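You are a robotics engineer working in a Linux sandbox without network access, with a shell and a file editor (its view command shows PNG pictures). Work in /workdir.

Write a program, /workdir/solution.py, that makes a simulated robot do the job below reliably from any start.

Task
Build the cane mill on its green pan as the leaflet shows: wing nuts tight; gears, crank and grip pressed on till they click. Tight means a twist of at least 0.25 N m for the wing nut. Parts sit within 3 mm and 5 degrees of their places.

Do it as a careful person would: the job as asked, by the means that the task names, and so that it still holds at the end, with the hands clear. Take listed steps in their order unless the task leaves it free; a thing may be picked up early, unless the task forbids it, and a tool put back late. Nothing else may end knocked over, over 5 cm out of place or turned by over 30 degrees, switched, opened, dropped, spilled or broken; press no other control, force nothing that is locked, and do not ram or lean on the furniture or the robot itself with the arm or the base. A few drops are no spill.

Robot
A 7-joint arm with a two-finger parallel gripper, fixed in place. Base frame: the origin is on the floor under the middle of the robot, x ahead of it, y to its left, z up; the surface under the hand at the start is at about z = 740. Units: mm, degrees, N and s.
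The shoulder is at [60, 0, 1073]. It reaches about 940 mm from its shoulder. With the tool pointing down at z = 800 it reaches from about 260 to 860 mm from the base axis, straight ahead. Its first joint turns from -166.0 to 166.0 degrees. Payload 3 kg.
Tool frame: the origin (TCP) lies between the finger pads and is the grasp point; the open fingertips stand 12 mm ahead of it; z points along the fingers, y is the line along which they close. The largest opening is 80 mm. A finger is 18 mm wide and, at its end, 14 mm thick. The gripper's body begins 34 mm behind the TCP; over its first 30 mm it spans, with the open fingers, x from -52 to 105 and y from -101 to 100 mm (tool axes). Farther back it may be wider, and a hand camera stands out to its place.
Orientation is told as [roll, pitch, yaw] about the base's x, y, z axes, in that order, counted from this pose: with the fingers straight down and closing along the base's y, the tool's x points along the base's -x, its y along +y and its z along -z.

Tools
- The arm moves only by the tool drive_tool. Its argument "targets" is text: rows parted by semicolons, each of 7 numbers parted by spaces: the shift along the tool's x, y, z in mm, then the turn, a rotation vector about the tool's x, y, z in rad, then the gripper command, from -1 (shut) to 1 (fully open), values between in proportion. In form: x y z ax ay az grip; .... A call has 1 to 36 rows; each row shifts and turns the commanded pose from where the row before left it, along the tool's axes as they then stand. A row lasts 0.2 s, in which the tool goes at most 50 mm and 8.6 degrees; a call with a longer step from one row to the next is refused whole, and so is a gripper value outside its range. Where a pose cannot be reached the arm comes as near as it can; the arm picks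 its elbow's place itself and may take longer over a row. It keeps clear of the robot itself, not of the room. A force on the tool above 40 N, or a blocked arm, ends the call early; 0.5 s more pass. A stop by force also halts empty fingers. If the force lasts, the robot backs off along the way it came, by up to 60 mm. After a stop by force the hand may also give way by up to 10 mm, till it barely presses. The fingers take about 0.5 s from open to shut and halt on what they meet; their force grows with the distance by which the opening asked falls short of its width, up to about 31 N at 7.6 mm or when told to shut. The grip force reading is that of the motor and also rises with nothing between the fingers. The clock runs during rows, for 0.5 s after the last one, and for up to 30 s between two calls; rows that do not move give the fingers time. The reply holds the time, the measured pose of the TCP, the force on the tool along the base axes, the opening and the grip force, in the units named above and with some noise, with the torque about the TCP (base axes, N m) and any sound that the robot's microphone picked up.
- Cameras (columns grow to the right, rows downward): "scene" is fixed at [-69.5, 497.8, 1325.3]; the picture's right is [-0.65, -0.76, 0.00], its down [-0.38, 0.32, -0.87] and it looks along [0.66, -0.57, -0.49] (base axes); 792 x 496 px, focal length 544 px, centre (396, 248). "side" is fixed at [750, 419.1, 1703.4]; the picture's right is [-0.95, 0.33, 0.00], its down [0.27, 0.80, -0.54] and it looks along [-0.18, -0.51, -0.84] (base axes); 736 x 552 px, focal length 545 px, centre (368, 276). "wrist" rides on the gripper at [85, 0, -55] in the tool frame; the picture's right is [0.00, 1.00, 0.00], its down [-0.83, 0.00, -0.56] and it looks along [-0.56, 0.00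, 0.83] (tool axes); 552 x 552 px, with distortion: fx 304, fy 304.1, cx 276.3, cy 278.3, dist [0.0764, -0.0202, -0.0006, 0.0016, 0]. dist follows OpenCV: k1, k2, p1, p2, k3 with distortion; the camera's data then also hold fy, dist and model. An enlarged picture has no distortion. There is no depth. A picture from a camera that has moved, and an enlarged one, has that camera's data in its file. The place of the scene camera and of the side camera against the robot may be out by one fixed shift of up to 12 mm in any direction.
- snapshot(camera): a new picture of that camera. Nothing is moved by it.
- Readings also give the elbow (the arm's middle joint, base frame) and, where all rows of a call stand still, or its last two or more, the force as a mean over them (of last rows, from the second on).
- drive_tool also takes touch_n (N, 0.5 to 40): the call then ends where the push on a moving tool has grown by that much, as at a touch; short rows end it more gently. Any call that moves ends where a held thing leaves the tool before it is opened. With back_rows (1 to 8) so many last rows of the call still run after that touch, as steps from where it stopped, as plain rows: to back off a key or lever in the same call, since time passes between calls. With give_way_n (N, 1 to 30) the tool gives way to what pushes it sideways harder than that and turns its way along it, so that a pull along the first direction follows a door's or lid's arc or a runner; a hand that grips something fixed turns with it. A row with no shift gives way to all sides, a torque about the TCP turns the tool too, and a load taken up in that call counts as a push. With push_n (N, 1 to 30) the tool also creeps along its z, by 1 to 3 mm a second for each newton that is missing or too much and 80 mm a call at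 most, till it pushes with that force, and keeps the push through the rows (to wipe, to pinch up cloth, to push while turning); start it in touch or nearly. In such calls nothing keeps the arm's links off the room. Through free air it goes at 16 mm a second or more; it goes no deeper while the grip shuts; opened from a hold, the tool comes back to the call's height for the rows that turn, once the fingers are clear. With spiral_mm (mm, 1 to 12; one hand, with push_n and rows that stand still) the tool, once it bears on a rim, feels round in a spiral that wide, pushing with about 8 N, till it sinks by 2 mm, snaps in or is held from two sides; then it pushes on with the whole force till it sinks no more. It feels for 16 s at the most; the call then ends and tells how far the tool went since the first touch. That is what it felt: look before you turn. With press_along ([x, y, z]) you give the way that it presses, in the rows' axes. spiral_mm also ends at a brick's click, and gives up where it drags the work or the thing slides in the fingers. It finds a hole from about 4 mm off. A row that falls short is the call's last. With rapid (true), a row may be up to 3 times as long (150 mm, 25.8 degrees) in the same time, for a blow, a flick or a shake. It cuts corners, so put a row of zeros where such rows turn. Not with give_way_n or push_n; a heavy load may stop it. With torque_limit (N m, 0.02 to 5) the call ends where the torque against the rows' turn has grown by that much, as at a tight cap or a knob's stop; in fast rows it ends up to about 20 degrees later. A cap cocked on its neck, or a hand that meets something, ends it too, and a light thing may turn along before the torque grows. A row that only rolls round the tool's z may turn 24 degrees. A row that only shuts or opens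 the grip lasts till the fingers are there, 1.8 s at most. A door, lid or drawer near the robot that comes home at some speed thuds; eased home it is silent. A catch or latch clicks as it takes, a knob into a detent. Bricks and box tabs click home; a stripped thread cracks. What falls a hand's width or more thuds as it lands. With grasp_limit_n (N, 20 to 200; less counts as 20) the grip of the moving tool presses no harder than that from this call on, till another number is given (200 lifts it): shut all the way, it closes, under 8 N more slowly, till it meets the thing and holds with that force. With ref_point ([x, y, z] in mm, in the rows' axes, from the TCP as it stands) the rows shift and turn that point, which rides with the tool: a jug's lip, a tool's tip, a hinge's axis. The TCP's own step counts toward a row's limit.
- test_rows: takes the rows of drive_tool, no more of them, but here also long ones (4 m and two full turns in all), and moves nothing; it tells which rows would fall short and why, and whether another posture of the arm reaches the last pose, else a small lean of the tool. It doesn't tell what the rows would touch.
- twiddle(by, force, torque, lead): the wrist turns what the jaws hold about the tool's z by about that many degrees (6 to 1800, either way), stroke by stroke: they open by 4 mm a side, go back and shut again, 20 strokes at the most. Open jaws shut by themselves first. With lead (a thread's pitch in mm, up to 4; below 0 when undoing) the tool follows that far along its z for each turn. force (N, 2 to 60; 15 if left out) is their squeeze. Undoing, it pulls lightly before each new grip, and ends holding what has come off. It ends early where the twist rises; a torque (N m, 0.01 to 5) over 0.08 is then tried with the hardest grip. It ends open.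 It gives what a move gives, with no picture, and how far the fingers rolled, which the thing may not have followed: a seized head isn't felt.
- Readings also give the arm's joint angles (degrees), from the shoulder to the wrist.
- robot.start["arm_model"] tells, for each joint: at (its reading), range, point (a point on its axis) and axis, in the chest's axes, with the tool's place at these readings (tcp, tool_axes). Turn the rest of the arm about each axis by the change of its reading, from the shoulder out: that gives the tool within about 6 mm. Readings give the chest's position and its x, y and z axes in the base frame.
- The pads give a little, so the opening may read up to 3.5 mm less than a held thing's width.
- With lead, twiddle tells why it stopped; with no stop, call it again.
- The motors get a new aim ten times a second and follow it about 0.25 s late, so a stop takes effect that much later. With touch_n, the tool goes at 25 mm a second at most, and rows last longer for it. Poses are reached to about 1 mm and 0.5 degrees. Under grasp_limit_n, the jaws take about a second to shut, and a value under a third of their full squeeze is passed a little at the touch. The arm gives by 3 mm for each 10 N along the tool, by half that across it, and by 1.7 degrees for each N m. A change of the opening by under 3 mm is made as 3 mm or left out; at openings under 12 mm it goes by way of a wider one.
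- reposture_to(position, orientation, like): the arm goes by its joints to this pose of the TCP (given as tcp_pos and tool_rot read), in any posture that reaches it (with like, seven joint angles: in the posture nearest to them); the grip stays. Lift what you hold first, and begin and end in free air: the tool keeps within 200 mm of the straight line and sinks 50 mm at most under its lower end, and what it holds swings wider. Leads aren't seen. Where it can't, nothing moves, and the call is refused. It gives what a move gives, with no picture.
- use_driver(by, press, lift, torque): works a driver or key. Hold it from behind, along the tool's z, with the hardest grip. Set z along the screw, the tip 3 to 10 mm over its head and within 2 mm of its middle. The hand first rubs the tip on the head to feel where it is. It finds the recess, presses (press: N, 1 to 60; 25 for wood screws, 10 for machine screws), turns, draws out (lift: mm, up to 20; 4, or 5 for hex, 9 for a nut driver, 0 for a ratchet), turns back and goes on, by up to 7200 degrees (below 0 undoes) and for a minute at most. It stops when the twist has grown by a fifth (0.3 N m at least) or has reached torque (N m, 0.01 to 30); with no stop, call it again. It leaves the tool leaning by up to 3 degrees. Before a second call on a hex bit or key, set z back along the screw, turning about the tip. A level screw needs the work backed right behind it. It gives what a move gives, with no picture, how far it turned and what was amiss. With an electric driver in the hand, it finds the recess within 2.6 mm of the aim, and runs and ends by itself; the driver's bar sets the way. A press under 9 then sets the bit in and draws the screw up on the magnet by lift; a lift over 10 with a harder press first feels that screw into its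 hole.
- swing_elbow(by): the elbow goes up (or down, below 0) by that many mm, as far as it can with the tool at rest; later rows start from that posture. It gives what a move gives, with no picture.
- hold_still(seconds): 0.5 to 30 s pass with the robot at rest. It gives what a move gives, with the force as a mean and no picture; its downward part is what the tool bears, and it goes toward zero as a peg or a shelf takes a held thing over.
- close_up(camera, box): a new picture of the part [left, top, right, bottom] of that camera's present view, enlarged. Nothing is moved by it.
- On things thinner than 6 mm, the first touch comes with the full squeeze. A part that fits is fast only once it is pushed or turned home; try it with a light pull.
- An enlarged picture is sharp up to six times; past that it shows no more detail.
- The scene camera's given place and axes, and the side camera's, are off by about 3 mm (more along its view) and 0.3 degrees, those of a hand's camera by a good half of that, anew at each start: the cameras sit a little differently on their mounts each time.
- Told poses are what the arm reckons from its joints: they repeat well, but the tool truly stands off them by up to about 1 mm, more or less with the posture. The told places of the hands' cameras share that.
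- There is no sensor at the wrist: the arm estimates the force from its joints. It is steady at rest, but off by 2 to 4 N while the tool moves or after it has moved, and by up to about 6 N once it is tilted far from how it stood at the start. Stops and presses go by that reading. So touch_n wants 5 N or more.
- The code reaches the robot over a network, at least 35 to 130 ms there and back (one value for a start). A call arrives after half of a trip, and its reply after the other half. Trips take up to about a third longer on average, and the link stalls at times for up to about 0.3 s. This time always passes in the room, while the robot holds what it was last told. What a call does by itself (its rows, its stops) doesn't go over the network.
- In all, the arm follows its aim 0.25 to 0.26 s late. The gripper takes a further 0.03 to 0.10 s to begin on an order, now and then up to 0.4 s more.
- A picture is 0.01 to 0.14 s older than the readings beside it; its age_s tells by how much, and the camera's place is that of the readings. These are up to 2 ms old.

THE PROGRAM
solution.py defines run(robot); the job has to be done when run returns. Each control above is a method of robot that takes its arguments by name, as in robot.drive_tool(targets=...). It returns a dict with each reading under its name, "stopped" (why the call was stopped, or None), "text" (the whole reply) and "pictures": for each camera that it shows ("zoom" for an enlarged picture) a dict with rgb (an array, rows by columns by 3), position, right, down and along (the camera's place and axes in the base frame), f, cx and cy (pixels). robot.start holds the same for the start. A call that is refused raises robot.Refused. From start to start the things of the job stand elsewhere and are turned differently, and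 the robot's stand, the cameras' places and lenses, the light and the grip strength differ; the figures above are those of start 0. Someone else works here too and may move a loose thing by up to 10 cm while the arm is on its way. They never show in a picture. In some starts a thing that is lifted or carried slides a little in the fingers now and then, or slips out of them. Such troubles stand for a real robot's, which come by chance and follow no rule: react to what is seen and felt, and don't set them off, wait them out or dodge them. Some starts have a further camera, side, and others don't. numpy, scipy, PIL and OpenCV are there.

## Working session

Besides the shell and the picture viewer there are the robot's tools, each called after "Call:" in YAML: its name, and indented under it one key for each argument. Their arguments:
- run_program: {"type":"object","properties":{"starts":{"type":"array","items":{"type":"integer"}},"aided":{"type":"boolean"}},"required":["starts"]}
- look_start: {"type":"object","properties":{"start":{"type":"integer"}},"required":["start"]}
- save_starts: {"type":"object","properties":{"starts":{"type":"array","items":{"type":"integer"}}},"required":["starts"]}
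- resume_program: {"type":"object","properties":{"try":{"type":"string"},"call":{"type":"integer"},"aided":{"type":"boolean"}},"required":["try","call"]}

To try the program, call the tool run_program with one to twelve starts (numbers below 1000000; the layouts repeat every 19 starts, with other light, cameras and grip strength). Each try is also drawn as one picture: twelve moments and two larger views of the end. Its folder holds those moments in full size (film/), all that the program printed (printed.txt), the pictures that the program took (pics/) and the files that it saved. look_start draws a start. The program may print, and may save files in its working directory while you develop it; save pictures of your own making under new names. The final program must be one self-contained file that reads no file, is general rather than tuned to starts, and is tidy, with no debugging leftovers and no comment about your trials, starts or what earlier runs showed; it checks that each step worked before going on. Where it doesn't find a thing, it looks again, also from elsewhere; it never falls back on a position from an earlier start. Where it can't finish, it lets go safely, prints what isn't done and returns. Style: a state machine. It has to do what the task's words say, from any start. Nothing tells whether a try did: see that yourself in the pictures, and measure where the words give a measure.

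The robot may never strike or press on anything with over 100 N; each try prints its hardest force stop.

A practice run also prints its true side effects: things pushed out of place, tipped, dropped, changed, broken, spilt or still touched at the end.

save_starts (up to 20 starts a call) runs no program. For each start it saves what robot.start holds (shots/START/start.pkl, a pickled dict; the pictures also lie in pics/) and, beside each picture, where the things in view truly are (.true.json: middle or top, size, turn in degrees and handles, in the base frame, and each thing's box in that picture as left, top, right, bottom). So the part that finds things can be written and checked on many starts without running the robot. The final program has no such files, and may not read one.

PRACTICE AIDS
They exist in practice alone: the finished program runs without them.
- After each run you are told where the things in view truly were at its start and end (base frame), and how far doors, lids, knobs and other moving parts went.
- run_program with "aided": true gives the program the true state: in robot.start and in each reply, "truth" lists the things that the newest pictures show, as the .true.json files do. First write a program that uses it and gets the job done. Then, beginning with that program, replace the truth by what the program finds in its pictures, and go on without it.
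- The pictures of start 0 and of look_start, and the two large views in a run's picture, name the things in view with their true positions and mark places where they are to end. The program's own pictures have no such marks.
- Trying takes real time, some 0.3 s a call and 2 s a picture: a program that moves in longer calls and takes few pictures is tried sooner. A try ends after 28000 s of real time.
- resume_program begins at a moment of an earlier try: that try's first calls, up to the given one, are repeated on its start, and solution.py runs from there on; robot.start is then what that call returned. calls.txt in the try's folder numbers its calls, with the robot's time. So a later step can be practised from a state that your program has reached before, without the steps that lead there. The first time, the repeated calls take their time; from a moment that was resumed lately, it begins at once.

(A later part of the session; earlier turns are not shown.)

```bash
cd /workdir; cat src/80_build.py
```

```text
# ---------------------------------------------------------------- the job

OUTLOOKS = (0, -44, 44, -22, 22, -88, 88, -66, 66, -10, 10)
MOST_TRIES = 18
ERRAND_TRIES = 6
MOST_STROKES = 24
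MOST_SEARCHES = 3
MOST_FAULTS = 5
MOST_SECONDS = 3600
GIVE = 0.3
PITCH = 1.5
TIGHT = 0.7
IN_LINE = 0.8


class Build:
    """The job as a state machine: each state is a method that returns the next one."""

    def __init__(self, robot):
        self.arm, self.scene = Arm(robot), Scene()
        self.planner = Planner(self.arm, self.scene)
        self.eyes = Eyes(self.arm, self.scene, self.planner)
        self.steps, self.avoid, self.outlooks = leaflet_steps(), [], list(OUTLOOKS)
        self.step = self.errand = self.quarry = self.thing = self.move = self.origin = self.place = self.in_mill = None
        self.misses, self.stalls, self.fast, self.jolted = 0, 0, False, False

    def run(self, state=None):
        state, faults = state or self.find_mill, 0
        while state:
            log("STATE", state.__name__, self.step.kind.name if self.step else "")
            checkpoint(self, state)
            try:
                state = state()
            except (self.arm.robot.Refused, ArithmeticError, LookupError, ValueError, cv2.error) as fault:
                log("  FAULT", __import__("traceback").format_exc())
                print(f"Trouble in {state.__name__}: {fault}")
                faults += 1
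                state = self.take_stock if faults < MOST_FAULTS else self.give_up if faults == MOST_FAULTS else None

    @property
    def to_do(self):
        return [step for step in self.steps if not step.thing]

    def holds(self):
        return self.arm.opening > 2.5 and "left the tool" not in (self.arm.stopped or "")

    def holding(self, place):
        """The tool pose that brings the held part to a place."""
        return place @ inverse(self.scene.in_hand)

    def offset(self, thing, step):
        """How far the thing is beside and above its seat, and how much it leans."""
        T = inverse(self.scene.mill @ step.seat) @ thing.pose
        T = max((T @ flip for flip in thing.kind.flips), key=lambda T: T[2, 2])
        return np.linalg.norm(T[:2, 3]), T[2, 3], angle(T[:3, 2], Z)

    def let_go(self):
        """Opens the fingers as far as there is room, and backs the hand away."""
        arm, thing = self.arm, self.thing
        arm.grip(self.planner.opening(arm.tool, arm.posture, arm.opening + 1, thing))
        self.scene.held = None
        arm.line(arm.aim @ shift(0, 0, -BACK_OFF), 80)

    # ---- getting to know the table

    def find_mill(self):
        while self.outlooks:
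            if self.eyes.station(self.outlooks.pop(0), 380, 470, 12) and self.eyes.find_base():
                return self.survey
        return self.give_up

    def survey(self):
        eyes, ahead = self.eyes, heading(self.scene.mill[:, 1])
        for azimuth in (0, -20, 20):
            if eyes.station(ahead + azimuth, 380, 450, -15) and eyes.find_leaflet(ahead):
                break
        eyes.search(KINDS)
        log("missing", [k.name for k in self.scene.missing()])
        if not any(eyes.calibrate() > FOUND for _ in range(2)):
            return self.look_anew
        log("calibrated", unscrew(self.arm.correction) * (1, 1, 1, 573, 573, 573), self.scene.mill[:3, 3])
        return self.begin_step

    def look_anew(self):
        """The views of the base do not agree: rises, forgets what was seen, and seeks the mill from elsewhere."""
        if not self.eyes.station(heading(self.scene.mill[:, 1]), 380, 470, 12):
            return self.give_up
        self.scene.clear()
        self.arm.correction = np.eye(4)
        return self.find_mill

    def begin_step(self):
        """Takes up the next step, unless a later step's part has to be moved before the mill shuts it in."""
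        if self.jolted:
            return self.review
        if not self.to_do:
            return self.finish
        self.step, self.errand, self.avoid = self.to_do[0], None, []
        for thing, step in self.planner.shut_in(self.to_do).items():
            if step.kind is not self.step.kind and step.tries < ERRAND_TRIES:
                self.step, self.errand = step, thing
                return self.choose
        return self.locate_seat

    def locate_seat(self):
        """Looks at the shaft, and at the gear to mesh with, if the step's part has such."""
        step, scene = self.step, self.scene
        if step.kind is STEEL_GEAR:
            brass = scene.of(BRASS_GEAR)[0]
            self.eyes.inspect(brass, IN_MILL)
            twist = wrap(heading((inverse(scene.mill) @ brass.pose)[:, 0]), 360 / TEETH)
            step.seat[:3, :3] = turn(Z, -twist / 2)[:3, :3]
        if step.shaft:
            carrier, tip = step.shaft[0].thing, step.shaft[1]
            self.eyes.inspect(carrier, IN_MILL)
            log("  shaft", carry(inverse(scene.mill) @ carrier.pose, tip)[:2] - step.seat[:2, 3])
            step.seat[:2, 3] = carry(inverse(scene.mill) @ carrier.pose, tip)[:2]
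        return self.choose

    def search(self):
        """Finds the things that were lost from sight; the step's part may have fallen into its place."""
        scene, step = self.scene, self.step
        seat = scene.mill @ step.seat
        if any(kind is step.kind and np.linalg.norm((spot - seat[:3, 3])[:2]) < 60 for kind, spot in scene.lost):
            thing = Thing(step.kind, raised(seat, step.stop))
            if not self.errand and self.eyes.inspect(thing, IN_MILL) and thing.clear:
                scene.things.append(thing)
                self.thing, self.place, self.misses = thing, seat, 0
                return self.check
        print("Looking again for: " + (", ".join(kind.name for kind, _ in scene.lost) or step.kind.name))
        self.eyes.search([step.kind] + [kind for kind, _ in scene.lost])
        log("missing", [k.name for k in self.scene.missing()])
        step.searches += not scene.loose(step.kind)
        if step.searches == MOST_SEARCHES:
            step.tries = MOST_TRIES
        return self.begin_step if self.errand or self.jolted else self.choose

    def review(self):
        """After a fall or a knock, makes sure that the parts which only stand in the mill are still there."""
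        self.jolted = False
        covered = any(thing.fitted for thing in self.scene.of(BRIDGE))
        for step in self.steps:
            if step.thing and (step.kind is STRAINER or not covered):
                if not self.eyes.inspect(step.thing, IN_MILL):
                    self.scene.forget(step.thing)
                    step.thing = None
        return self.begin_step

    # ---- taking a part

    def choose(self):
        """Picks a part for the step, sees how it lies now, and plans how to take it."""
        step, scene = self.step, self.scene
        step.tries, self.quarry = step.tries + 1, None
        if self.arm.reply["clock"] > MOST_SECONDS:
            return self.give_up
        if step.tries > (ERRAND_TRIES if self.errand else MOST_TRIES):
            return self.begin_step if self.errand else self.give_up
        if scene.lost or not scene.loose(step.kind):
            return self.search
        things = sorted(scene.loose(step.kind), key=lambda t: abs(np.linalg.norm(t.middle[:2]) - 480))
        for self.thing in [self.errand] if self.errand else things:
            seen = self.eyes.inspect(self.thing)
            self.eyes.scan()
            if not scene.lost and (self.avoid or not seen or not self.thing.clear):
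                if not self.eyes.scrutinise(self.thing) and not seen:
                    scene.forget(self.thing)
            if scene.lost:
                return self.search
            self.move, self.in_mill = ((self.planner.detour(self.thing, step, self.avoid), False) if self.errand
                                       else self.planner.transfer(self.thing, step, self.avoid))
            if self.move:
                log("  move", self.move.cost, self.in_mill, "grasp at", self.move.grasp[:3, 3], "w", self.move.width, "tilt", tilts((self.thing.pose @ self.move.grasp)[None]), "at", self.thing.middle)
                return self.approach
        return self.improvise

    def improvise(self):
        """The part cannot be taken squarely: plans a rough move for it, or to rake it in, or to move a neighbour."""
        scene, thing = self.scene, self.thing
        self.move, self.in_mill = self.planner.rescue(thing, self.avoid), False
        if self.move:
            log("  rescue", "grasp at", self.move.grasp[:3, 3], "span", self.move.span, "tilt", tilts((thing.pose @ self.move.grasp)[None]), "drag", None if self.move.drag is None else self.move.drag[:3, 3], self.move.loose)
            return self.approach
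        bars = [bar for bar in scene.loose(BRIDGE) + scene.of(RACK) if bar is not thing]
        rake = bars[0] if bars and np.linalg.norm(thing.middle[:2]) > FAR else None
        self.move = rake and self.eyes.inspect(rake) and self.planner.raking_move(thing, rake, self.avoid)
        if self.move:
            log("  rake", rake.kind.name, "grasp at", self.move.grasp[:3, 3], "tilt", tilts((rake.pose @ self.move.grasp)[None]))
            self.thing, self.quarry = rake, thing
            return self.approach
        others = [(step, other) for step in self.to_do for other in scene.loose(step.kind)
                  if other is not thing and step.tries < ERRAND_TRIES]
        gaps = [100 * step.tries if other is rake else
                thing.shape.distance(carry(inverse(thing.pose), other.marks)).min() + 30 * step.tries
                for step, other in others]
        if min(gaps, default=np.inf) < 160:
            (self.step, self.errand), self.avoid = others[np.argmin(gaps)], []
            return self.choose
        self.avoid = []
        return self.begin_step

    def approach(self):
        """Brings the open hand before the part and makes sure that it still lies there."""
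        arm, thing, move = self.arm, self.thing, self.move
        planned = thing.pose
        take = planned @ move.grasp
        if not self.planner.travel(take @ shift(0, 0, -STAND_OFF), move.posture):
            self.avoid.append(move.grasp)
            return self.choose
        arm.grip(self.planner.opening(take, move.posture, move.span, thing))
        if not self.eyes.confirm(thing):
            self.avoid.append(move.grasp)
            return self.choose
        if not thing.kind.fold:
            thing.pose = thing.pose @ turn(Z, heading((inverse(thing.pose) @ planned)[:, 0]))
        distance, degrees = gap(take, thing.pose @ move.grasp)
        return self.grasp if distance < 5 and degrees < 8 else self.choose

    def grasp(self):
        arm, thing, move = self.arm, self.thing, self.move
        take = thing.pose @ move.grasp
        arm.line(take @ shift(0, 0, -45), 100)
        arm.line(take @ shift(0, 0, -5), 25, touch_n=9)
        for _ in range(2):
            if gap(arm.tool, take)[0] > 1.5:
                arm.line(take, 8, touch_n=9)
        log("  at grasp", arm.stopped, unscrew(inverse(take) @ arm.tool)[:3], arm.force)
        if gap(arm.tool, take)[0] < 3:
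            arm.grip(move.span + 1 if move.loose else 0)
            log("  width", arm.opening, move.width, arm.reply["grip_force"], arm.force)
            if move.width - 5.5 < arm.opening < move.span + 3:
                thing.pose = thing.pose @ move.slew
                self.scene.held, self.scene.in_hand = thing, inverse(arm.tool) @ thing.pose
                self.origin = thing.pose, arm.posture
                return self.lift if move.drag is None else self.drag
        self.avoid.append(move.grasp)
        arm.grip(self.planner.opening(arm.tool, arm.posture, move.span, thing))
        arm.line(arm.aim @ shift(0, 0, -STAND_OFF), 80)
        return self.choose

    def drag(self):
        arm = self.arm
        arm.line(self.move.drag @ raised(arm.aim, 1), 25, touch_n=15)
        log("  dragged", arm.stopped, arm.force)
        return self.leave

    def lift(self):
        arm, step = self.arm, self.step
        beside, above, _ = self.offset(self.thing, step)
        lifted = arm.line(raised(arm.aim, LIFT + (max(0, step.entry - above) if beside < 6 else 0)), 25, touch_n=18)
        if not self.holds():
            return self.recover
        if not lifted and arm.stopped:
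            self.avoid.append(self.move.grasp)
            self.let_go()
            return self.choose
        if self.eyes.check_held() < CLEARLY + 0.05 and step.detours < 2:
            self.in_mill = False
        self.misses = self.stalls = 0
        return self.rake if self.quarry else self.carry

    def rake(self):
        """Pushes the distant part toward the robot with the side of the bar in the hand."""
        arm, bar, quarry = self.arm, self.thing, self.quarry
        sweep = self.planner.sweep(quarry, bar, self.origin[0], inverse(self.scene.in_hand)[None], np.r_[arm.opening])
        if sweep and self.planner.travel(raised(sweep.tools[0], STAND_OFF), sweep.posture) and self.holds():
            if arm.line(sweep.tools[0], 25, touch_n=8):
                arm.drive(sweep.tools, touch_n=15)
                quarry.pose = sweep.outcome
            log("  raked", arm.stopped, arm.force, len(sweep.tools), sweep.outcome[:3, 3])
            arm.line(raised(arm.aim, STAND_OFF), 60)
        if not self.holds():
            return self.recover
        self.eyes.check_held()
        return self.carry

    def recover(self):
        """The part has left the fingers: lets it come to rest, and marks where to look for it."""
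        arm, scene, thing = self.arm, self.scene, self.thing
        thing.pose, scene.held = arm.tool @ scene.in_hand, None
        log("  LOST", arm.stopped, arm.opening, thing.middle)
        print(f"The {thing.kind.name} slipped from the fingers.")
        self.jolted = scene.near_mill(thing.middle)
        scene.forget(thing)
        arm.stay(10)
        arm.line(arm.aim @ shift(0, 0, -BACK_OFF), 80)
        return self.search

    # ---- bringing it to its place

    def carry(self):
        """Carries the part to above its seat or, if it cannot be fitted as it is held, to a free spot or back."""
        step = self.step
        found = self.in_mill and self.stalls < 2 and self.planner.destination(step, True)
        self.in_mill = bool(found)
        found = found or not self.quarry and self.stalls < 4 and self.planner.destination(step, False)
        found = found or self.stalls < 6 and self.origin
        if not found:
            self.place = raised(self.thing.pose, self.scene.floor - self.thing.corners[:, 2].min())
            return self.set_down
        self.place, posture = found
        above = raised(self.place, HOVER)
        if self.in_mill:
            above = pose(at=self.scene.mill[:3, 0] * step.aside + step.entry * Z) @ above
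        may_swing = angle(self.thing.pose[:3, 2], above[:3, 2]) > 30
        arrived = self.planner.travel(self.holding(above), posture, lambda: not may_swing or self.eyes.held_as_before())
        log("  carried", arrived, self.in_mill, "tilt", tilts(self.arm.tool[None]), self.arm.opening, self.arm.stopped)
        if not self.holds():
            return self.recover
        if not arrived:
            self.stalls += 1
            self.eyes.check_held()
            return self.carry
        return self.align if self.in_mill else self.set_down

    def set_down(self):
        """Lays the part on the table, to take it anew."""
        arm, scene, thing = self.arm, self.scene, self.thing
        self.eyes.check_held()
        clear = carry(self.place, thing.shape.corners)[:, 2].min() - scene.floor
        arm.line(self.holding(raised(self.place, 12 - min(clear, 0))), 60)
        arm.line(self.holding(raised(self.place, -clear - 3 if clear < 5 else 1)), 15, touch_n=6)
        log("  set down", str(arm.stopped)[:18], carry(arm.tool @ scene.in_hand, thing.shape.corners)[:, 2].min() - scene.floor, arm.force)
        return self.leave

    def leave(self):
        """Lets go of the part on the table."""
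        scene, thing = self.scene, self.thing
        if not self.holds():
            return self.recover
        thing.pose = raised(thing.kind.settled(self.arm.tool @ scene.in_hand), scene.floor)
        self.let_go()
        self.step.detours += 1
        self.avoid = []
        return self.watch

    def watch(self):
        """Sees how the part has come to rest, and shuns a way of laying it down that has not worked."""
        scene, step, thing = self.scene, self.step, self.thing
        spot, lean = thing.middle, angle(thing.pose[:3, 2], Z)
        if not self.eyes.inspect(thing):
            scene.forget(thing)
            self.eyes.search([thing.kind])
        as_meant = any(np.linalg.norm(t.middle - spot) < 130 and abs(angle(t.pose[:3, 2], Z) - lean) < 20
                       for t in scene.loose(thing.kind))
        log("  watched", as_meant, step.stage, lean, [angle(t.pose[:3, 2], Z) for t in scene.loose(thing.kind)])
        if step.stage is not None and not as_meant:
            step.letdowns.append(step.stage)
            step.stages = None
        step.stage = None
        return self.begin_step if self.errand else self.choose

    def align(self):
        """Measures the part in the fingers and sets it right over its seat."""
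        arm, step = self.arm, self.step
        before = self.scene.in_hand
        self.eyes.check_held()
        if not self.holds():
            return self.recover
        distance, degrees = gap(self.holding(self.place), self.place @ inverse(before))
        if distance > 4 or degrees > 5:
            arm.line(self.holding(raised(self.place, step.entry + HOVER)), 60)
            return self.carry
        arm.sounds = ""
        arm.line(self.holding(raised(self.place, step.entry + HOVER - 4)), 40)
        arm.line(self.holding(raised(self.place, step.entry + 5)), 40)
        arm.stay()
        log("  hover", arm.force, unscrew(inverse(arm.aim) @ arm.tool)[:3])
        return self.insert

    def insert(self):
        """Lowers the part until it bears on its seat."""
        arm, step, thing = self.arm, self.step, self.thing
        thing.pose = arm.tool @ self.scene.in_hand
        goal = step.drop or step.stop - 5
        arm.line(raised(arm.aim, goal - self.offset(thing, step)[1]), 20, touch_n=10)
        if not self.holds():
            return self.recover
        self.eyes.check_held()
        log("  inserted", str(arm.stopped)[:18], *self.offset(thing, step), arm.force, arm.torque, arm.sounds.split())
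        if self.offset(thing, step)[1] > step.stop + step.drop + 2.5:
            return self.free_part
        return self.press if step.shoulder and not arm.clicked else self.release

    def free_part(self):
        """The part has stopped short: tries again, feeling for the way in or turning a gear, then takes it anew."""
        arm, step = self.arm, self.step
        self.misses += 1
        above = self.offset(self.thing, step)[1]
        on_teeth = step.kind is STEEL_GEAR and above < 13
        if on_teeth:
            step.seat = step.seat @ turn(Z, 120 / TEETH)
        elif self.misses in (2, 4):
            arm.stay(8, push_n=10, spiral_mm=4, press_along=(-arm.aim[2, :3]).tolist())
            log("  spiral", arm.stopped)
            return self.insert if self.holds() else self.recover
        arm.line(raised(arm.aim, step.entry + HOVER - above), 40)
        if not self.holds():
            return self.recover
        self.in_mill = self.misses < 5
        return self.align if self.in_mill and not on_teeth else self.carry

    def press(self):
        """Presses the part on, ever harder, until it clicks, and eases off."""
        arm = self.arm
        for force in (18, 23, 27, 30):
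            if not arm.clicked:
                arm.stay(8, push_n=force, press_along=(-arm.aim[2, :3]).tolist())
                log("  pressed", force, str(arm.stopped)[:40], arm.clicked, arm.force, (arm.tool @ self.scene.in_hand)[2, 3] - self.place[2, 3])
        arm.line(raised(arm.aim, GIVE * max(0, arm.force[2])), 15)
        log("  eased", arm.force)
        return self.release

    def release(self):
        """Lets go of the part in the mill."""
        arm, step = self.arm, self.step
        self.let_go()
        self.fast = bool(step.shoulder) and arm.clicked
        self.thing.pose = raised(self.place, 0 if self.fast else step.stop)
        self.misses = 0
        return self.check

    def check(self):
        """Sees whether the part sits in its place, and whether it is still to be fastened."""
        step, thing = self.step, self.thing
        seen = step.kind is not STRAINER and self.eyes.confirm(thing, IN_MILL) or self.eyes.inspect(thing, IN_MILL)
        beside, above, lean = self.offset(thing, step)
        log("  check", seen, beside, above, lean, self.fast)
        if not self.fast:
            if not seen:
                self.scene.forget(thing)
                return self.search
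            if beside > 3.5 or above > step.stop + 3.5 or lean > 5:
                return self.choose
            if step.kind is NUT or step.shoulder:
                self.misses += 1
                return self.choose if self.misses > 2 else self.tamp if step.shoulder else self.thread
        thing.fitted, step.thing, self.fast = True, thing, False
        return self.true_up if step.kind is GRIP else self.begin_step

    # ---- fastening it

    def reach_over(self, point, yaws, opening):
        """Takes the hand, pointing down, to above a point in the mill; gives its pose at the point, or None."""
        tools = np.array([tool_pose(point, yaw) for yaw in yaws])
        cost, postures = self.planner.rate(tools, np.full(len(tools), opening - 8), self.thing,
                                           [lambda t: shift(0, 0, BACK_OFF) @ t])
        best = cost.argmin()
        if np.isfinite(cost[best]) and self.planner.travel(raised(tools[best], BACK_OFF + 10), postures[best]):
            self.arm.grip(opening)
            return tools[best]
        return None

    def tamp(self):
        """Pushes the part home with the fingertips."""
        arm, (opening, height) = self.arm, self.step.shoulder
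        point = self.thing.pose[:3, 3] * (1, 1, 0) + (self.place[2, 3] + height + 12) * Z
        tool = self.reach_over(point, heading(self.scene.mill[:, 0]) + np.arange(0, 360, 30), opening)
        if tool is not None:
            arm.sounds = ""
            arm.line(raised(tool, 10), 80)
            arm.line(raised(tool, -13), 8, touch_n=36)
            self.fast = arm.clicked
            log("  tamped", arm.stopped, self.fast, arm.force, arm.tool[2, 3] - tool[2, 3])
            arm.line(raised(tool, BACK_OFF), 80)
        return self.check

    def thread(self):
        """Turns the nut down stroke by stroke, looking at it after each, until it is tight on the bridge."""
        arm, nut = self.arm, self.thing
        tool = self.reach_over(nut.pose[:3, 3] + 15 * Z, heading(nut.pose[:, 0]) + np.array([0, 180]), 58)
        if tool is None:
            return self.give_up
        self.eyes.confirm(nut, IN_MILL)
        for _ in range(MOST_STROKES):
            back = wrap(heading(arm.tool[:, 0]) - heading(nut.pose[:, 0]), 180)
            wrist = math.degrees(arm.posture[6]) + back
            arm.roll(back - 180 * math.floor((wrist + 195) / 180) + 0.01, 23)
            arm.line(tool_pose(nut.pose[:3, 3] + 15 * Z, heading(-arm.tool[:, 0])), 50)
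            arm.grip(0)
            before, stroke = arm.tool, min(300, 108 - math.degrees(arm.posture[6]))
            arm.roll(stroke, 12, PITCH * stroke / 360, torque_limit=TIGHT)
            tight = "torque" in (arm.stopped or "")
            turned = heading(arm.tool[:, 0]) - heading(before[:, 0])
            arm.grip(58)
            guess = about(nut.pose[:3, 3], turn(Z, turned)) @ raised(nut.pose, arm.tool[2, 3] - before[2, 3])
            guesses = [guess @ turn(Z, slip) for slip in (0, 15, 30, 45, 70)]
            picture = arm.photo(carry(guess, nut.shape.corners))
            nut.pose = self.eyes.best_fit(nut, guesses, picture, ON_THREAD, (3, 1.5, 1))[0]
            log("  stroke", stroke, tight, self.eyes.best_fit(nut, guesses, picture, ON_THREAD, (3, 1.5, 1))[1], self.offset(nut, self.step)[1])
            self.fast = tight and self.offset(nut, self.step)[1] < 2
            if self.fast:
                break
        arm.line(raised(arm.aim, BACK_OFF), 100)
        return self.check

    def true_up(self):
        """Turns the crank into line with the mill by pinching its grip, going beyond to make up for the play."""
        arm, grip, mill, aim = self.arm, self.thing, self.scene.mill, None
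        for _ in range(5):
            x, y, z = carry(inverse(mill), grip.pose[:3, 3])
            log("  true", x, y, aim)
            if not IN_LINE < abs(y) < 30:
                break
            aim = -np.sign(y) if aim is None or aim * y > 0 else np.clip(aim - y, -5, 5)
            tool = self.reach_over(carry(mill, (x, aim, z + 50)), heading(mill[:, 0]) + np.array([0, 180]), OPEN)
            if tool is None:
                break
            if arm.line(tool, 25, touch_n=9):
                arm.grip(0)
                arm.grip(OPEN)
            arm.line(raised(tool, BACK_OFF), 80)
            grip.pose = pose(at=-y * mill[:3, 1]) @ grip.pose
            if not self.eyes.confirm(grip, IN_MILL):
                break
        return self.begin_step

    # ---- ending

    def take_stock(self):
        """Goes on after a refused call or a failed reckoning."""
        if self.scene.held:
            self.stalls += 1
            return self.carry
        self.arm.line(raised(self.arm.aim, BACK_OFF), 40, touch_n=10)
        return self.begin_step if self.step else self.survey if self.scene.of(BASE) else self.find_mill

    def finish(self):
        self.eyes.station(heading(self.scene.mill[:, 1]), 380, 470, 12)
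        self.arm.grip(OPEN)
        print("Not done: " + ", ".join(step.kind.name for step in self.to_do) if self.to_do else "Done.")

    def give_up(self):
        """Lays down what the hand holds, and ends."""
        arm = self.arm
        if self.scene.held:
            thing = self.scene.held
            thing.pose = arm.tool @ self.scene.in_hand
            arm.line(raised(arm.aim, self.scene.floor - thing.corners[:, 2].min()), 25, touch_n=6)
            self.let_go()
        if self.scene.of(BASE):
            return self.finish
        print("Not done: the mill's base was not found.")
        return None
```

```bash
cd /workdir; sed -n 252,345p src/60_planning.py; cat src/50_scene.py; cat /tmp/plan.py; cat /tmp/c.py; cat dev.py
```

```text
        return (places[0], postures[0]) if np.isfinite(cost[0]) else None

    # ---- getting a thing out of a tight or distant spot

    def within_reach(self, thing, T):
        """Whether the thing could be taken squarely if it lay at T."""
        kept, thing.pose = thing.pose, T
        move = self.best_move(thing, np.zeros(len(thing.kind.grasps[0])), lambda *holds: 0, ())
        thing.pose = kept
        return move is not None

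    def shut_in(self, steps):
        """The loose parts that could not be taken at their turn, when the steps before them are done."""
        scene, kept, found = self.scene, self.scene.things, {}
        scene.things = list(kept)
        for step, following in zip(steps, steps[1:] + [None]):
            if following is None or following.kind is not step.kind:
                loose = scene.loose(step.kind)
                found.update({thing: step for thing in loose if not self.within_reach(thing, thing.pose)})
                scene.things = [thing for thing in scene.things if thing not in loose]
            scene.things.append(Thing(step.kind, scene.mill @ step.seat))
            scene.things[-1].fitted = True
        scene.things = kept
        return found

    def rough_takes(self, thing, avoid):
        """Moves whose fingers straddle the thing, ever more askew; those that catch only its edge come last."""
        grasps, widths, reluctance = thing.kind.rough_grasps
        pads = thing.pose @ grasps @ shift(0, 0, PAD_MIDDLE)
        level = (np.abs(pads[:, 2, 1]) < 0.2) & (tilts(pads) < 70)
        pads, widths, own, shallow = pads[level], widths[level], carry(thing.pose, thing.shape.skin(2.5)), []

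        def seen_from(tools):
            return (own @ tools[:, :3, :3] - tools[:, None, :3, 3] @ tools[:, :3, :3]).transpose(2, 0, 1)

        for yaw, roll in SKEWS:
            askew = pads @ turn(X, roll)
            askew[:, :3, :3] = turn(Z, yaw)[:3, :3] @ askew[:, :3, :3]
            tools = askew @ shift(0, 0, -PAD_MIDDLE)
            x, y, z = seen_from(tools)
            spans = 2 * np.where((np.abs(x) < 10) & (z < 12), np.abs(y), 0).max(1)
            tools[:, 2, 3] += np.maximum(0, self.scene.floor + 1.5 - hand_height(tools, spans + 8)[1])
            x, y, z = seen_from(tools)
            bite = 12 - np.max([np.where((np.abs(x) < 8) & (side * y > 0.4 * widths[:, None]), z, 12).min(1)
                                for side in (1, -1)], 0)
            i = np.flatnonzero((spans < OPEN - 7) & (bite > 4.5) & (hand_clearance(tools, spans + 8, 0, own, 4)[0] > 2))
            cost, postures = self.rate(tools[i], spans[i], thing, TAKING)
            takes = inverse(thing.pose) @ tools[i]
            cost += reluctance[level][i] / TUG + tilts(tools[i]) / 45 + 5 * (bite[i] < FIRM_BITE)
            cost += np.where(self.shunned(takes, avoid) > 1, np.inf, 0)
            for k in np.argsort(cost)[:min(3, np.isfinite(cost).sum())]:
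                slew = inverse(thing.pose) @ askew[i[k]] @ inverse(pads[i[k]]) @ thing.pose
                move = Move(cost[k], takes[k], postures[k], spans[i[k]], widths[i[k]], slew)
                if bite[i[k]] < FIRM_BITE:
                    shallow.append(move)
                else:
                    yield move
        yield from shallow

    def dragging(self, thing, move, headings):
        """The move with a drag, toward one of the headings, after which the thing can be taken squarely."""
        rays = np.array([[pose(at=carry(turn(Z, a), r * X)) for r in range(0, 140, 15)] for a in headings])
        shifts, tool, slewed = rays.reshape(-1, 4, 4), thing.pose @ move.grasp, thing.pose @ move.slew
        postures, strain = self.kinematics.follow(shifts @ tool, np.tile(move.posture, (len(shifts), 1)))
        body, fingers = self.room(shifts @ tool, postures, np.full(len(shifts), move.span), 8, thing)
        free = np.isfinite(strain) & (body > 3) & (fingers > 0.7) & self.no_tighter(thing, shifts @ slewed)
        ends = rays[:, 4::4][np.minimum.accumulate(free.reshape(rays.shape[:2]), 1)[:, 5::4]]
        if len(ends):
            lying = raised(thing.kind.settled(slewed), self.scene.floor)
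            cost = self.spot_cost(thing, thing.middle + ends[:, :3, 3])[0]
            for end in ends[np.argsort(cost)[:min(5, np.sum(cost < 100))]]:
                if self.within_reach(thing, end @ lying):
                    return move._replace(drag=end)
        return None

    def no_tighter(self, thing, poses):
        """Whether the thing has room at each pose, or at least as much as where it lies."""
        return self.thing_room(thing, poses) > min(4, self.thing_room(thing, thing.pose[None])[0] - 1)

    def rescue(self, thing, avoid):
        """A rough move that drags the thing to where it can be taken squarely, or else lifts it.

        A long thing that the closing fingers would swing round is rather drawn along loosely between them.
        """
        corners = thing.shape.corners
        for move in self.rough_takes(thing, avoid):
            tool, slewed = thing.pose @ move.grasp, thing.pose @ move.slew
            across = heading((thing.pose @ inverse(move.slew) @ move.grasp)[:, 1])
            swings = np.linalg.norm(carry(move.slew, corners) - corners, axis=1).max() > 40
            found = swings and self.dragging(thing, move._replace(slew=np.eye(4), loose=True),
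                                             [across + a + b for a in (0, 180) for b in range(-40, 41, 20)])
            found = found or self.dragging(thing, move, range(0, 360, 20))
            if found:
                return found


# ---------------------------------------------------------------- what stands where

class Thing:
    def __init__(self, kind, T):
        self.kind, self.shape, self.pose = kind, kind.shape, T
        self.fitted = kind in (BASE, LEAFLET)
        self.picture, self.clear = None, False

    @property
    def middle(self):
        return carry(self.pose, self.shape.middle)

    @property
    def corners(self):
        return carry(self.pose, self.shape.corners)

    @property
    def marks(self):
        """A few points spread over the thing."""
        skin = self.shape.skin(max(4, self.shape.radius // 5))
        return carry(self.pose, skin[::len(skin) // 40 + 1])


class Scene:
    """The things found so far, the one in the hand, the table, and the spots where things were lost from sight."""

    def __init__(self):
        self.clear()

    def clear(self):
        self.things, self.held, self.in_hand, self.lost = [], None, None, []
        self.floor, self.table = TABLE_Z, np.zeros((0, 1, 2), np.float32)

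    def of(self, kind):
        return [t for t in self.things if t.kind is kind]

    def loose(self, kind):
        return [t for t in self.of(kind) if not t.fitted]

    def missing(self):
        return [kind for kind in KINDS if len(self.of(kind)) < kind.count]

    def unexplained(self, colour, spot):
        """Whether a thing of the colour is missing, and no known thing is at the spot."""
        alike = [t for t in self.things if t.kind.colour == colour and not t.fitted]
        return (any(kind.colour == colour for kind in self.missing())
                and all(t.shape.distance(carry(inverse(t.pose), spot[None]))[0] > 8 for t in alike))

    def near_mill(self, point):
        return BASE.shape.distance(carry(inverse(self.mill), np.r_[point[:2], self.floor + 20][None]))[0] < 60

    def forget(self, thing):
        self.things.remove(thing)
        self.lost.append((thing.kind, np.r_[thing.middle[:2], self.floor + 20]))

    @property
    def mill(self):
        return self.of(BASE)[0].pose

    def support(self, point):
        """Height of the table, or of the peg board, under the point."""
        on_board = any(board.shape.solids[0].distance(carry(inverse(board.pose), point) * (1, 1, 0) + Z) < 0
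                       for board in self.of(BOARD))
        return self.floor + BOARD_HEIGHT * on_board

    def cloud(self, skip, fine=True):
        """Points on everything but the skipped thing and the one in the hand."""
        spacing = {True: 4, False: 12}[fine]
        skins = [carry(t.pose, t.shape.skin(max(spacing, t.shape.radius // 25)))
                 for t in self.things if t is not skip and t is not self.held]
        points = np.vstack(skins + [np.zeros((0, 3))])
        return points[points[:, 2] > self.floor + 3]

    def in_the_way(self, picture, skip=None):
        """The shapes that may hide something in the picture."""
        shapes = [(t.shape, t.pose) for t in self.things if t is not skip
                  and (t.middle - picture.eye) @ picture.camera[:3, 2] > 0]
        return shapes + [(hand_shape(round(picture.opening)), picture.tool)]

    def extend_table(self, points):
        self.table = cv2.convexHull(np.vstack([self.table, points[:, None, :2].astype(np.float32)]))

    def on_table(self, point):
        """How far inside the table's edge the point is."""
        return cv2.pointPolygonTest(self.table, (float(point[0]), float(point[1])), True)
import sys; sys.path.insert(0,'/tmp'); from c import *
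def plan(b,extra=()):
    im=np.full((700,700,3),255,np.uint8)
    px=lambda p:np.round(np.column_stack([350-np.asarray(p)[:,1]*.33,520-np.asarray(p)[:,0]*.33])).astype(np.int32)
    cv2.polylines(im,[px(b.scene.table[:,0])],True,(0,150,0),1)
    for q in px(b.scene.cloud(None,False)): cv2.circle(im,tuple(map(int,q)),1,(0,0,0),-1)
    cv2.circle(im,(350,520),5,(255,0,0),-1)
    for pts,col in extra:
        for q in px(pts): cv2.circle(im,tuple(map(int,q)),2,col,-1)
    return im
if __name__=='__main__':
  ims=[]
  for run,c in (('runs/032_start52',367),('runs/032_start54',281)):
    b=state(run,c,'set_down'); t=b.thing
    sp=np.array(b.planner.free_spots(t)); print(sp,b.planner.spot_cost(t,sp),[b.scene.on_table(p) for p in sp],b.place[:3,3])
    ims.append(plan(b,[(sp,(0,0,255)),(carry(b.place,t.shape.skin(12)),(255,0,255))]))
  mont(ims,2,700)
import sys; sys.path.insert(0,'/workdir')
from dev import *
NAMES={'side roller':SIDE_ROLLER,'drive roller':DRIVE_ROLLER,'spacer sleeve':SLEEVE,'mill bridge':BRIDGE,'juice strainer':STRAINER,'wing nut':NUT,'brass gear':BRASS_GEAR,'steel gear':STEEL_GEAR,'mill crank':CRANK,'crank grip':GRIP,'peg board':BOARD,'roller rack':RACK}
def data(n): return pickle.load(open(f'runs/00{8 if n<10 else 9}_start{n}/out.pkl','rb'))
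STARTS=[n for n in range(19) if n!=5]
def truthfit(t,p):
    k=NAMES[t['name']]; c=t['centre']; lying=t['tilt']>45
    rests=[k.rests[0]] if not lying else (k.rests[1:3] if k is CRANK else [k.rests[1]])
    yaws=[t['yaw']] if not lying else [t['yaw']+a for a in (0,90,180,270)]
    if not lying and k.fold==11: yaws=[t['yaw']+a for a in (0,8,16,24)]
    z=748 if k is SLEEVE else 740
    if lying and k is not CRANK: yaws=range(0,360,20)
    return max((fit(k.shape,shift(c[0],c[1],z)@turn(Z,y)@R,[p],ON_TABLE,(5,3,1.5)) for R in rests for y in yaws),key=lambda a:a[1])
def chroma(rgb):
    f=cv2.GaussianBlur(rgb.astype(np.float32),(0,0),1.2)+4
    l=np.log(f); return np.dstack([l[...,0]-l[...,1],l[...,2]-l[...,1],l[...,1]])
if __name__=='__main__':
  res={}; S={}
  for n in STARTS:
    truth,out=data(n)
    w=[o for o in out if o[0]=='wide'][2]; c=chroma(w[1]['rgb']); tint=np.median(c[70:230,100:450].reshape(-1,3),0)
    line=[]
    for tag,z,tool,t in out:
        if tag!='zoom': continue
        p=Picture(z); T,sc=truthfit(t,p); k=NAMES[t['name']]; res[n,t['name'],tuple(t['centre'])]=(T,sc)
        line.append('%s %.2f'%(k.name[:8],sc))
        if sc<.55: continue
        c=chroma(p.rgb)-tint
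        m=cv2.erode(p.silhouette(k.shape,T,k.colour),np.ones((7,7),np.uint8))>0
        S.setdefault(k.name,[]).append(c[m][::37])
        m2=cv2.dilate(p.silhouette(k.shape,T),np.ones((61,61),np.uint8))-cv2.dilate(p.silhouette(k.shape,T),np.ones((11,11),np.uint8))>0
        S.setdefault('table',[]).append(c[m2][::301])
    print(n,tint,min(line,key=lambda s:s[-4:]),np.round(np.mean([float(s[-4:]) for s in line]),2))
  pickle.dump((res,S),open('tmp/col.pkl','wb'))
  ims=[]
  for name,v in S.items():
    v=np.vstack(v); H,_,_=np.histogram2d(v[:,1],v[:,0],bins=(150,150),range=((-2,1),(-1.5,1.5)))
    im=cv2.applyColorMap((255*(H/H.max())**.35).astype(np.uint8),cv2.COLORMAP_INFERNO); im=cv2.resize(im,(450,450),interpolation=cv2.INTER_NEAREST)
    for g in np.arange(-2,1.6,.5):
        cv2.line(im,(int((g+1.5)*150),0),(int((g+1.5)*150),450),(90,90,90) if g else (0,200,0),1); cv2.line(im,(0,int((g+2)*150)),(450,int((g+2)*150)),(90,90,90) if g else (0,200,0),1)
    cv2.putText(im,name,(5,20),0,.7,(255,255,255),2); ims.append(im)
    print(name,np.percentile(v,[10,50,90],axis=0).T.round(2).tolist())
  mont(ims,5,380)
"""dev helpers: load src modules into one namespace, draw overlays"""
import glob,json,pickle,sys,time
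exec(compile(''.join(open(f).read() for f in sorted(glob.glob('/workdir/src/*.py'))+['/workdir/exp/devlog.py']),'solution_src','exec'))
from mont import mont
np.set_printoptions(precision=2,suppress=True,linewidth=180)
def load(f,corr=None):
    d=json.load(open(f[:-4]+'.json')); d['rgb']=cv2.imread(f)[:,:,::-1]
    return Picture(d,correction=corr)
def overlay(p,items,hiders=(),im=None,s=1):
    if im is None: im=cv2.resize(p.rgb[:,:,::-1].copy(),None,fx=s,fy=s,interpolation=cv2.INTER_CUBIC)
    for shape,T in items:
        t=Trace(p,shape,T,1.5,hiders,most=2000)
        if not len(t.index): continue
        e,w=t.misfit(T,0.8)
        for q,ww in zip(t.pixels,w):
            q=(q+.5)*s-.5
            cv2.circle(im,(int(q[0]*8),int(q[1]*8)),8,(0,255,0) if ww>.4 else (255,0,255),-1,cv2.LINE_AA,3)
    return im
def paramfit(build,params,free,obs,iters=(3,2,1.5,1,1),fixcam=False,corr=np.eye(4),slack=None):
    """obs: list of [pictures, T]; fits shape params, poses and camera correction"""
    params=dict(params); obs=[list(o) for o in obs]; n=len(free); N=n+6+6*len(obs)
    T0=[o[1] for o in obs]
    for reach in iters:
        shape=build(**params); ds=[]
        for k in free:
            s2=build(**{**params,k:params[k]+1e-3})
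            ds.append((s2.points-shape.points)/1e-3 if s2.points.shape==shape.points.shape else 0*shape.points)
            if s2.points.shape!=shape.points.shape: print('topology',k)
        H=np.eye(N)*1e-2; g=np.zeros(N)
        for i,(pics,T) in enumerate(obs):
            o=n+6+6*i
            if slack is not None:
                w=1/(np.array(slack)*np.repeat([1,np.pi/180],3))**2; H[o:o+6,o:o+6]+=np.diag(w)
                g[o:o+6]+=w*np.r_[T[:3,3]-T0[i][:3,3],unscrew(T@inverse(T0[i]))[3:]]
            for p in pics:
                p.camera=p.told@corr
                t=Trace(p,shape,T,reach,most=1500)
                if not len(t.index): continue
                e,w=t.misfit(T,reach*.4); push=t.gradient(T); W=carry(T,t.points)
                J=np.zeros((len(e),N))
                for j,d in enumerate(ds): J[:,j]=np.sum(push*(d[t.index]@T[:3,:3].T),1)
                if not fixcam: J[:,n:n+3]=-push@p.camera[:3,:3]; J[:,n+3:n+6]=-np.cross(W-p.eye,push)@p.camera[:3,:3]
                J[:,o:o+3]=push; J[:,o+3:o+6]=np.cross(W-T[:3,3],push)
                H+=J.T@(J*w[:,None]); g+=J.T@(e*w)
        x=-np.linalg.solve(H,g)
        for j,k in enumerate(free): params[k]+=x[j]
        corr=corr@screw(x[n:n+6])
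        for i,ob in enumerate(obs): ob[1]=about(ob[1][:3,3],screw(x[n+6+6*i:n+12+6*i]))@ob[1]
    for pics,T in obs:
        for p in pics: p.camera=p.told@corr
    return params,obs,corr
def log(*a): print(*[round(float(x),2) if isinstance(x,(float,np.floating)) else x for x in a])
def rundir(n,s): return glob.glob(f'/workdir/runs/{n:03d}_*{s}')[0] if isinstance(s,str) else f'/workdir/runs/{n:03d}_start{s}'
def pic(run,call,corr=None):
    calls=[int(l.split()[1]) for l in open(run+'/replies.txt') if l.startswith('==') and 'close_up' in l]
    files=sorted(glob.glob(run+'/pics/*_zoom.png'),key=lambda f:int(f.split('/')[-1].split('_')[0]))
    calls=calls[-len(files):]
    return load(files[calls.index(call)],corr)
KIND={k.name:k for k in KINDS}

class _R:
    start=None; Refused=Exception
def state(run,call=None,name=''):
    fs=sorted(glob.glob(run+'/states/%s*%s*.pkl'%('%04d'%call if call is not None else '',name)))
    return restore(_R(),pickle.load(open(fs[-1],'rb')))[0]
import re as _re
def reply_tool(run,call):
    best=None
    for t in open(run+'/replies.txt').read().split('\n== '):
        t=t.lstrip('= ')
        if int(t.split()[0])>=call: break
        m=_re.search(r'tcp_pos: (\[.*?\])\ntool_rot: (\[.*?\])',t)
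        if m: best=(eval(m[1]),eval(m[2]),float(_re.search(r'grip_width: ([\d.]+)',t)[1]))
    return tool_pose(best[0],*best[1][::-1]),best[2]
def shot(run,call,b):
    """the picture as the program had it"""
    p=pic(run,call,b.arm.correction); p.tool,p.opening=reply_tool(run,call)
    if 'position=(self.tool' in open(run+'/solution.py').read():
        p.told[:3,3]=(p.tool@b.arm.mount)[:3,3]; p.camera=p.told@b.arm.correction
    return p
def before(run,call):
    fs=[f for f in sorted(glob.glob(run+'/states/*.pkl')) if int(f.split('/')[-1][:4])<call]
    return restore(_R(),pickle.load(open(fs[-1],'rb')))[0]
def truth(run,call):
    f=open(run+'/truth.pkl','rb'); out=None
    try:
        while 1:
            n,t=pickle.load(f)
            if n>call: break
            out=t
    except EOFError: pass
    return out if isinstance(out,list) else out.get('things',out)
```

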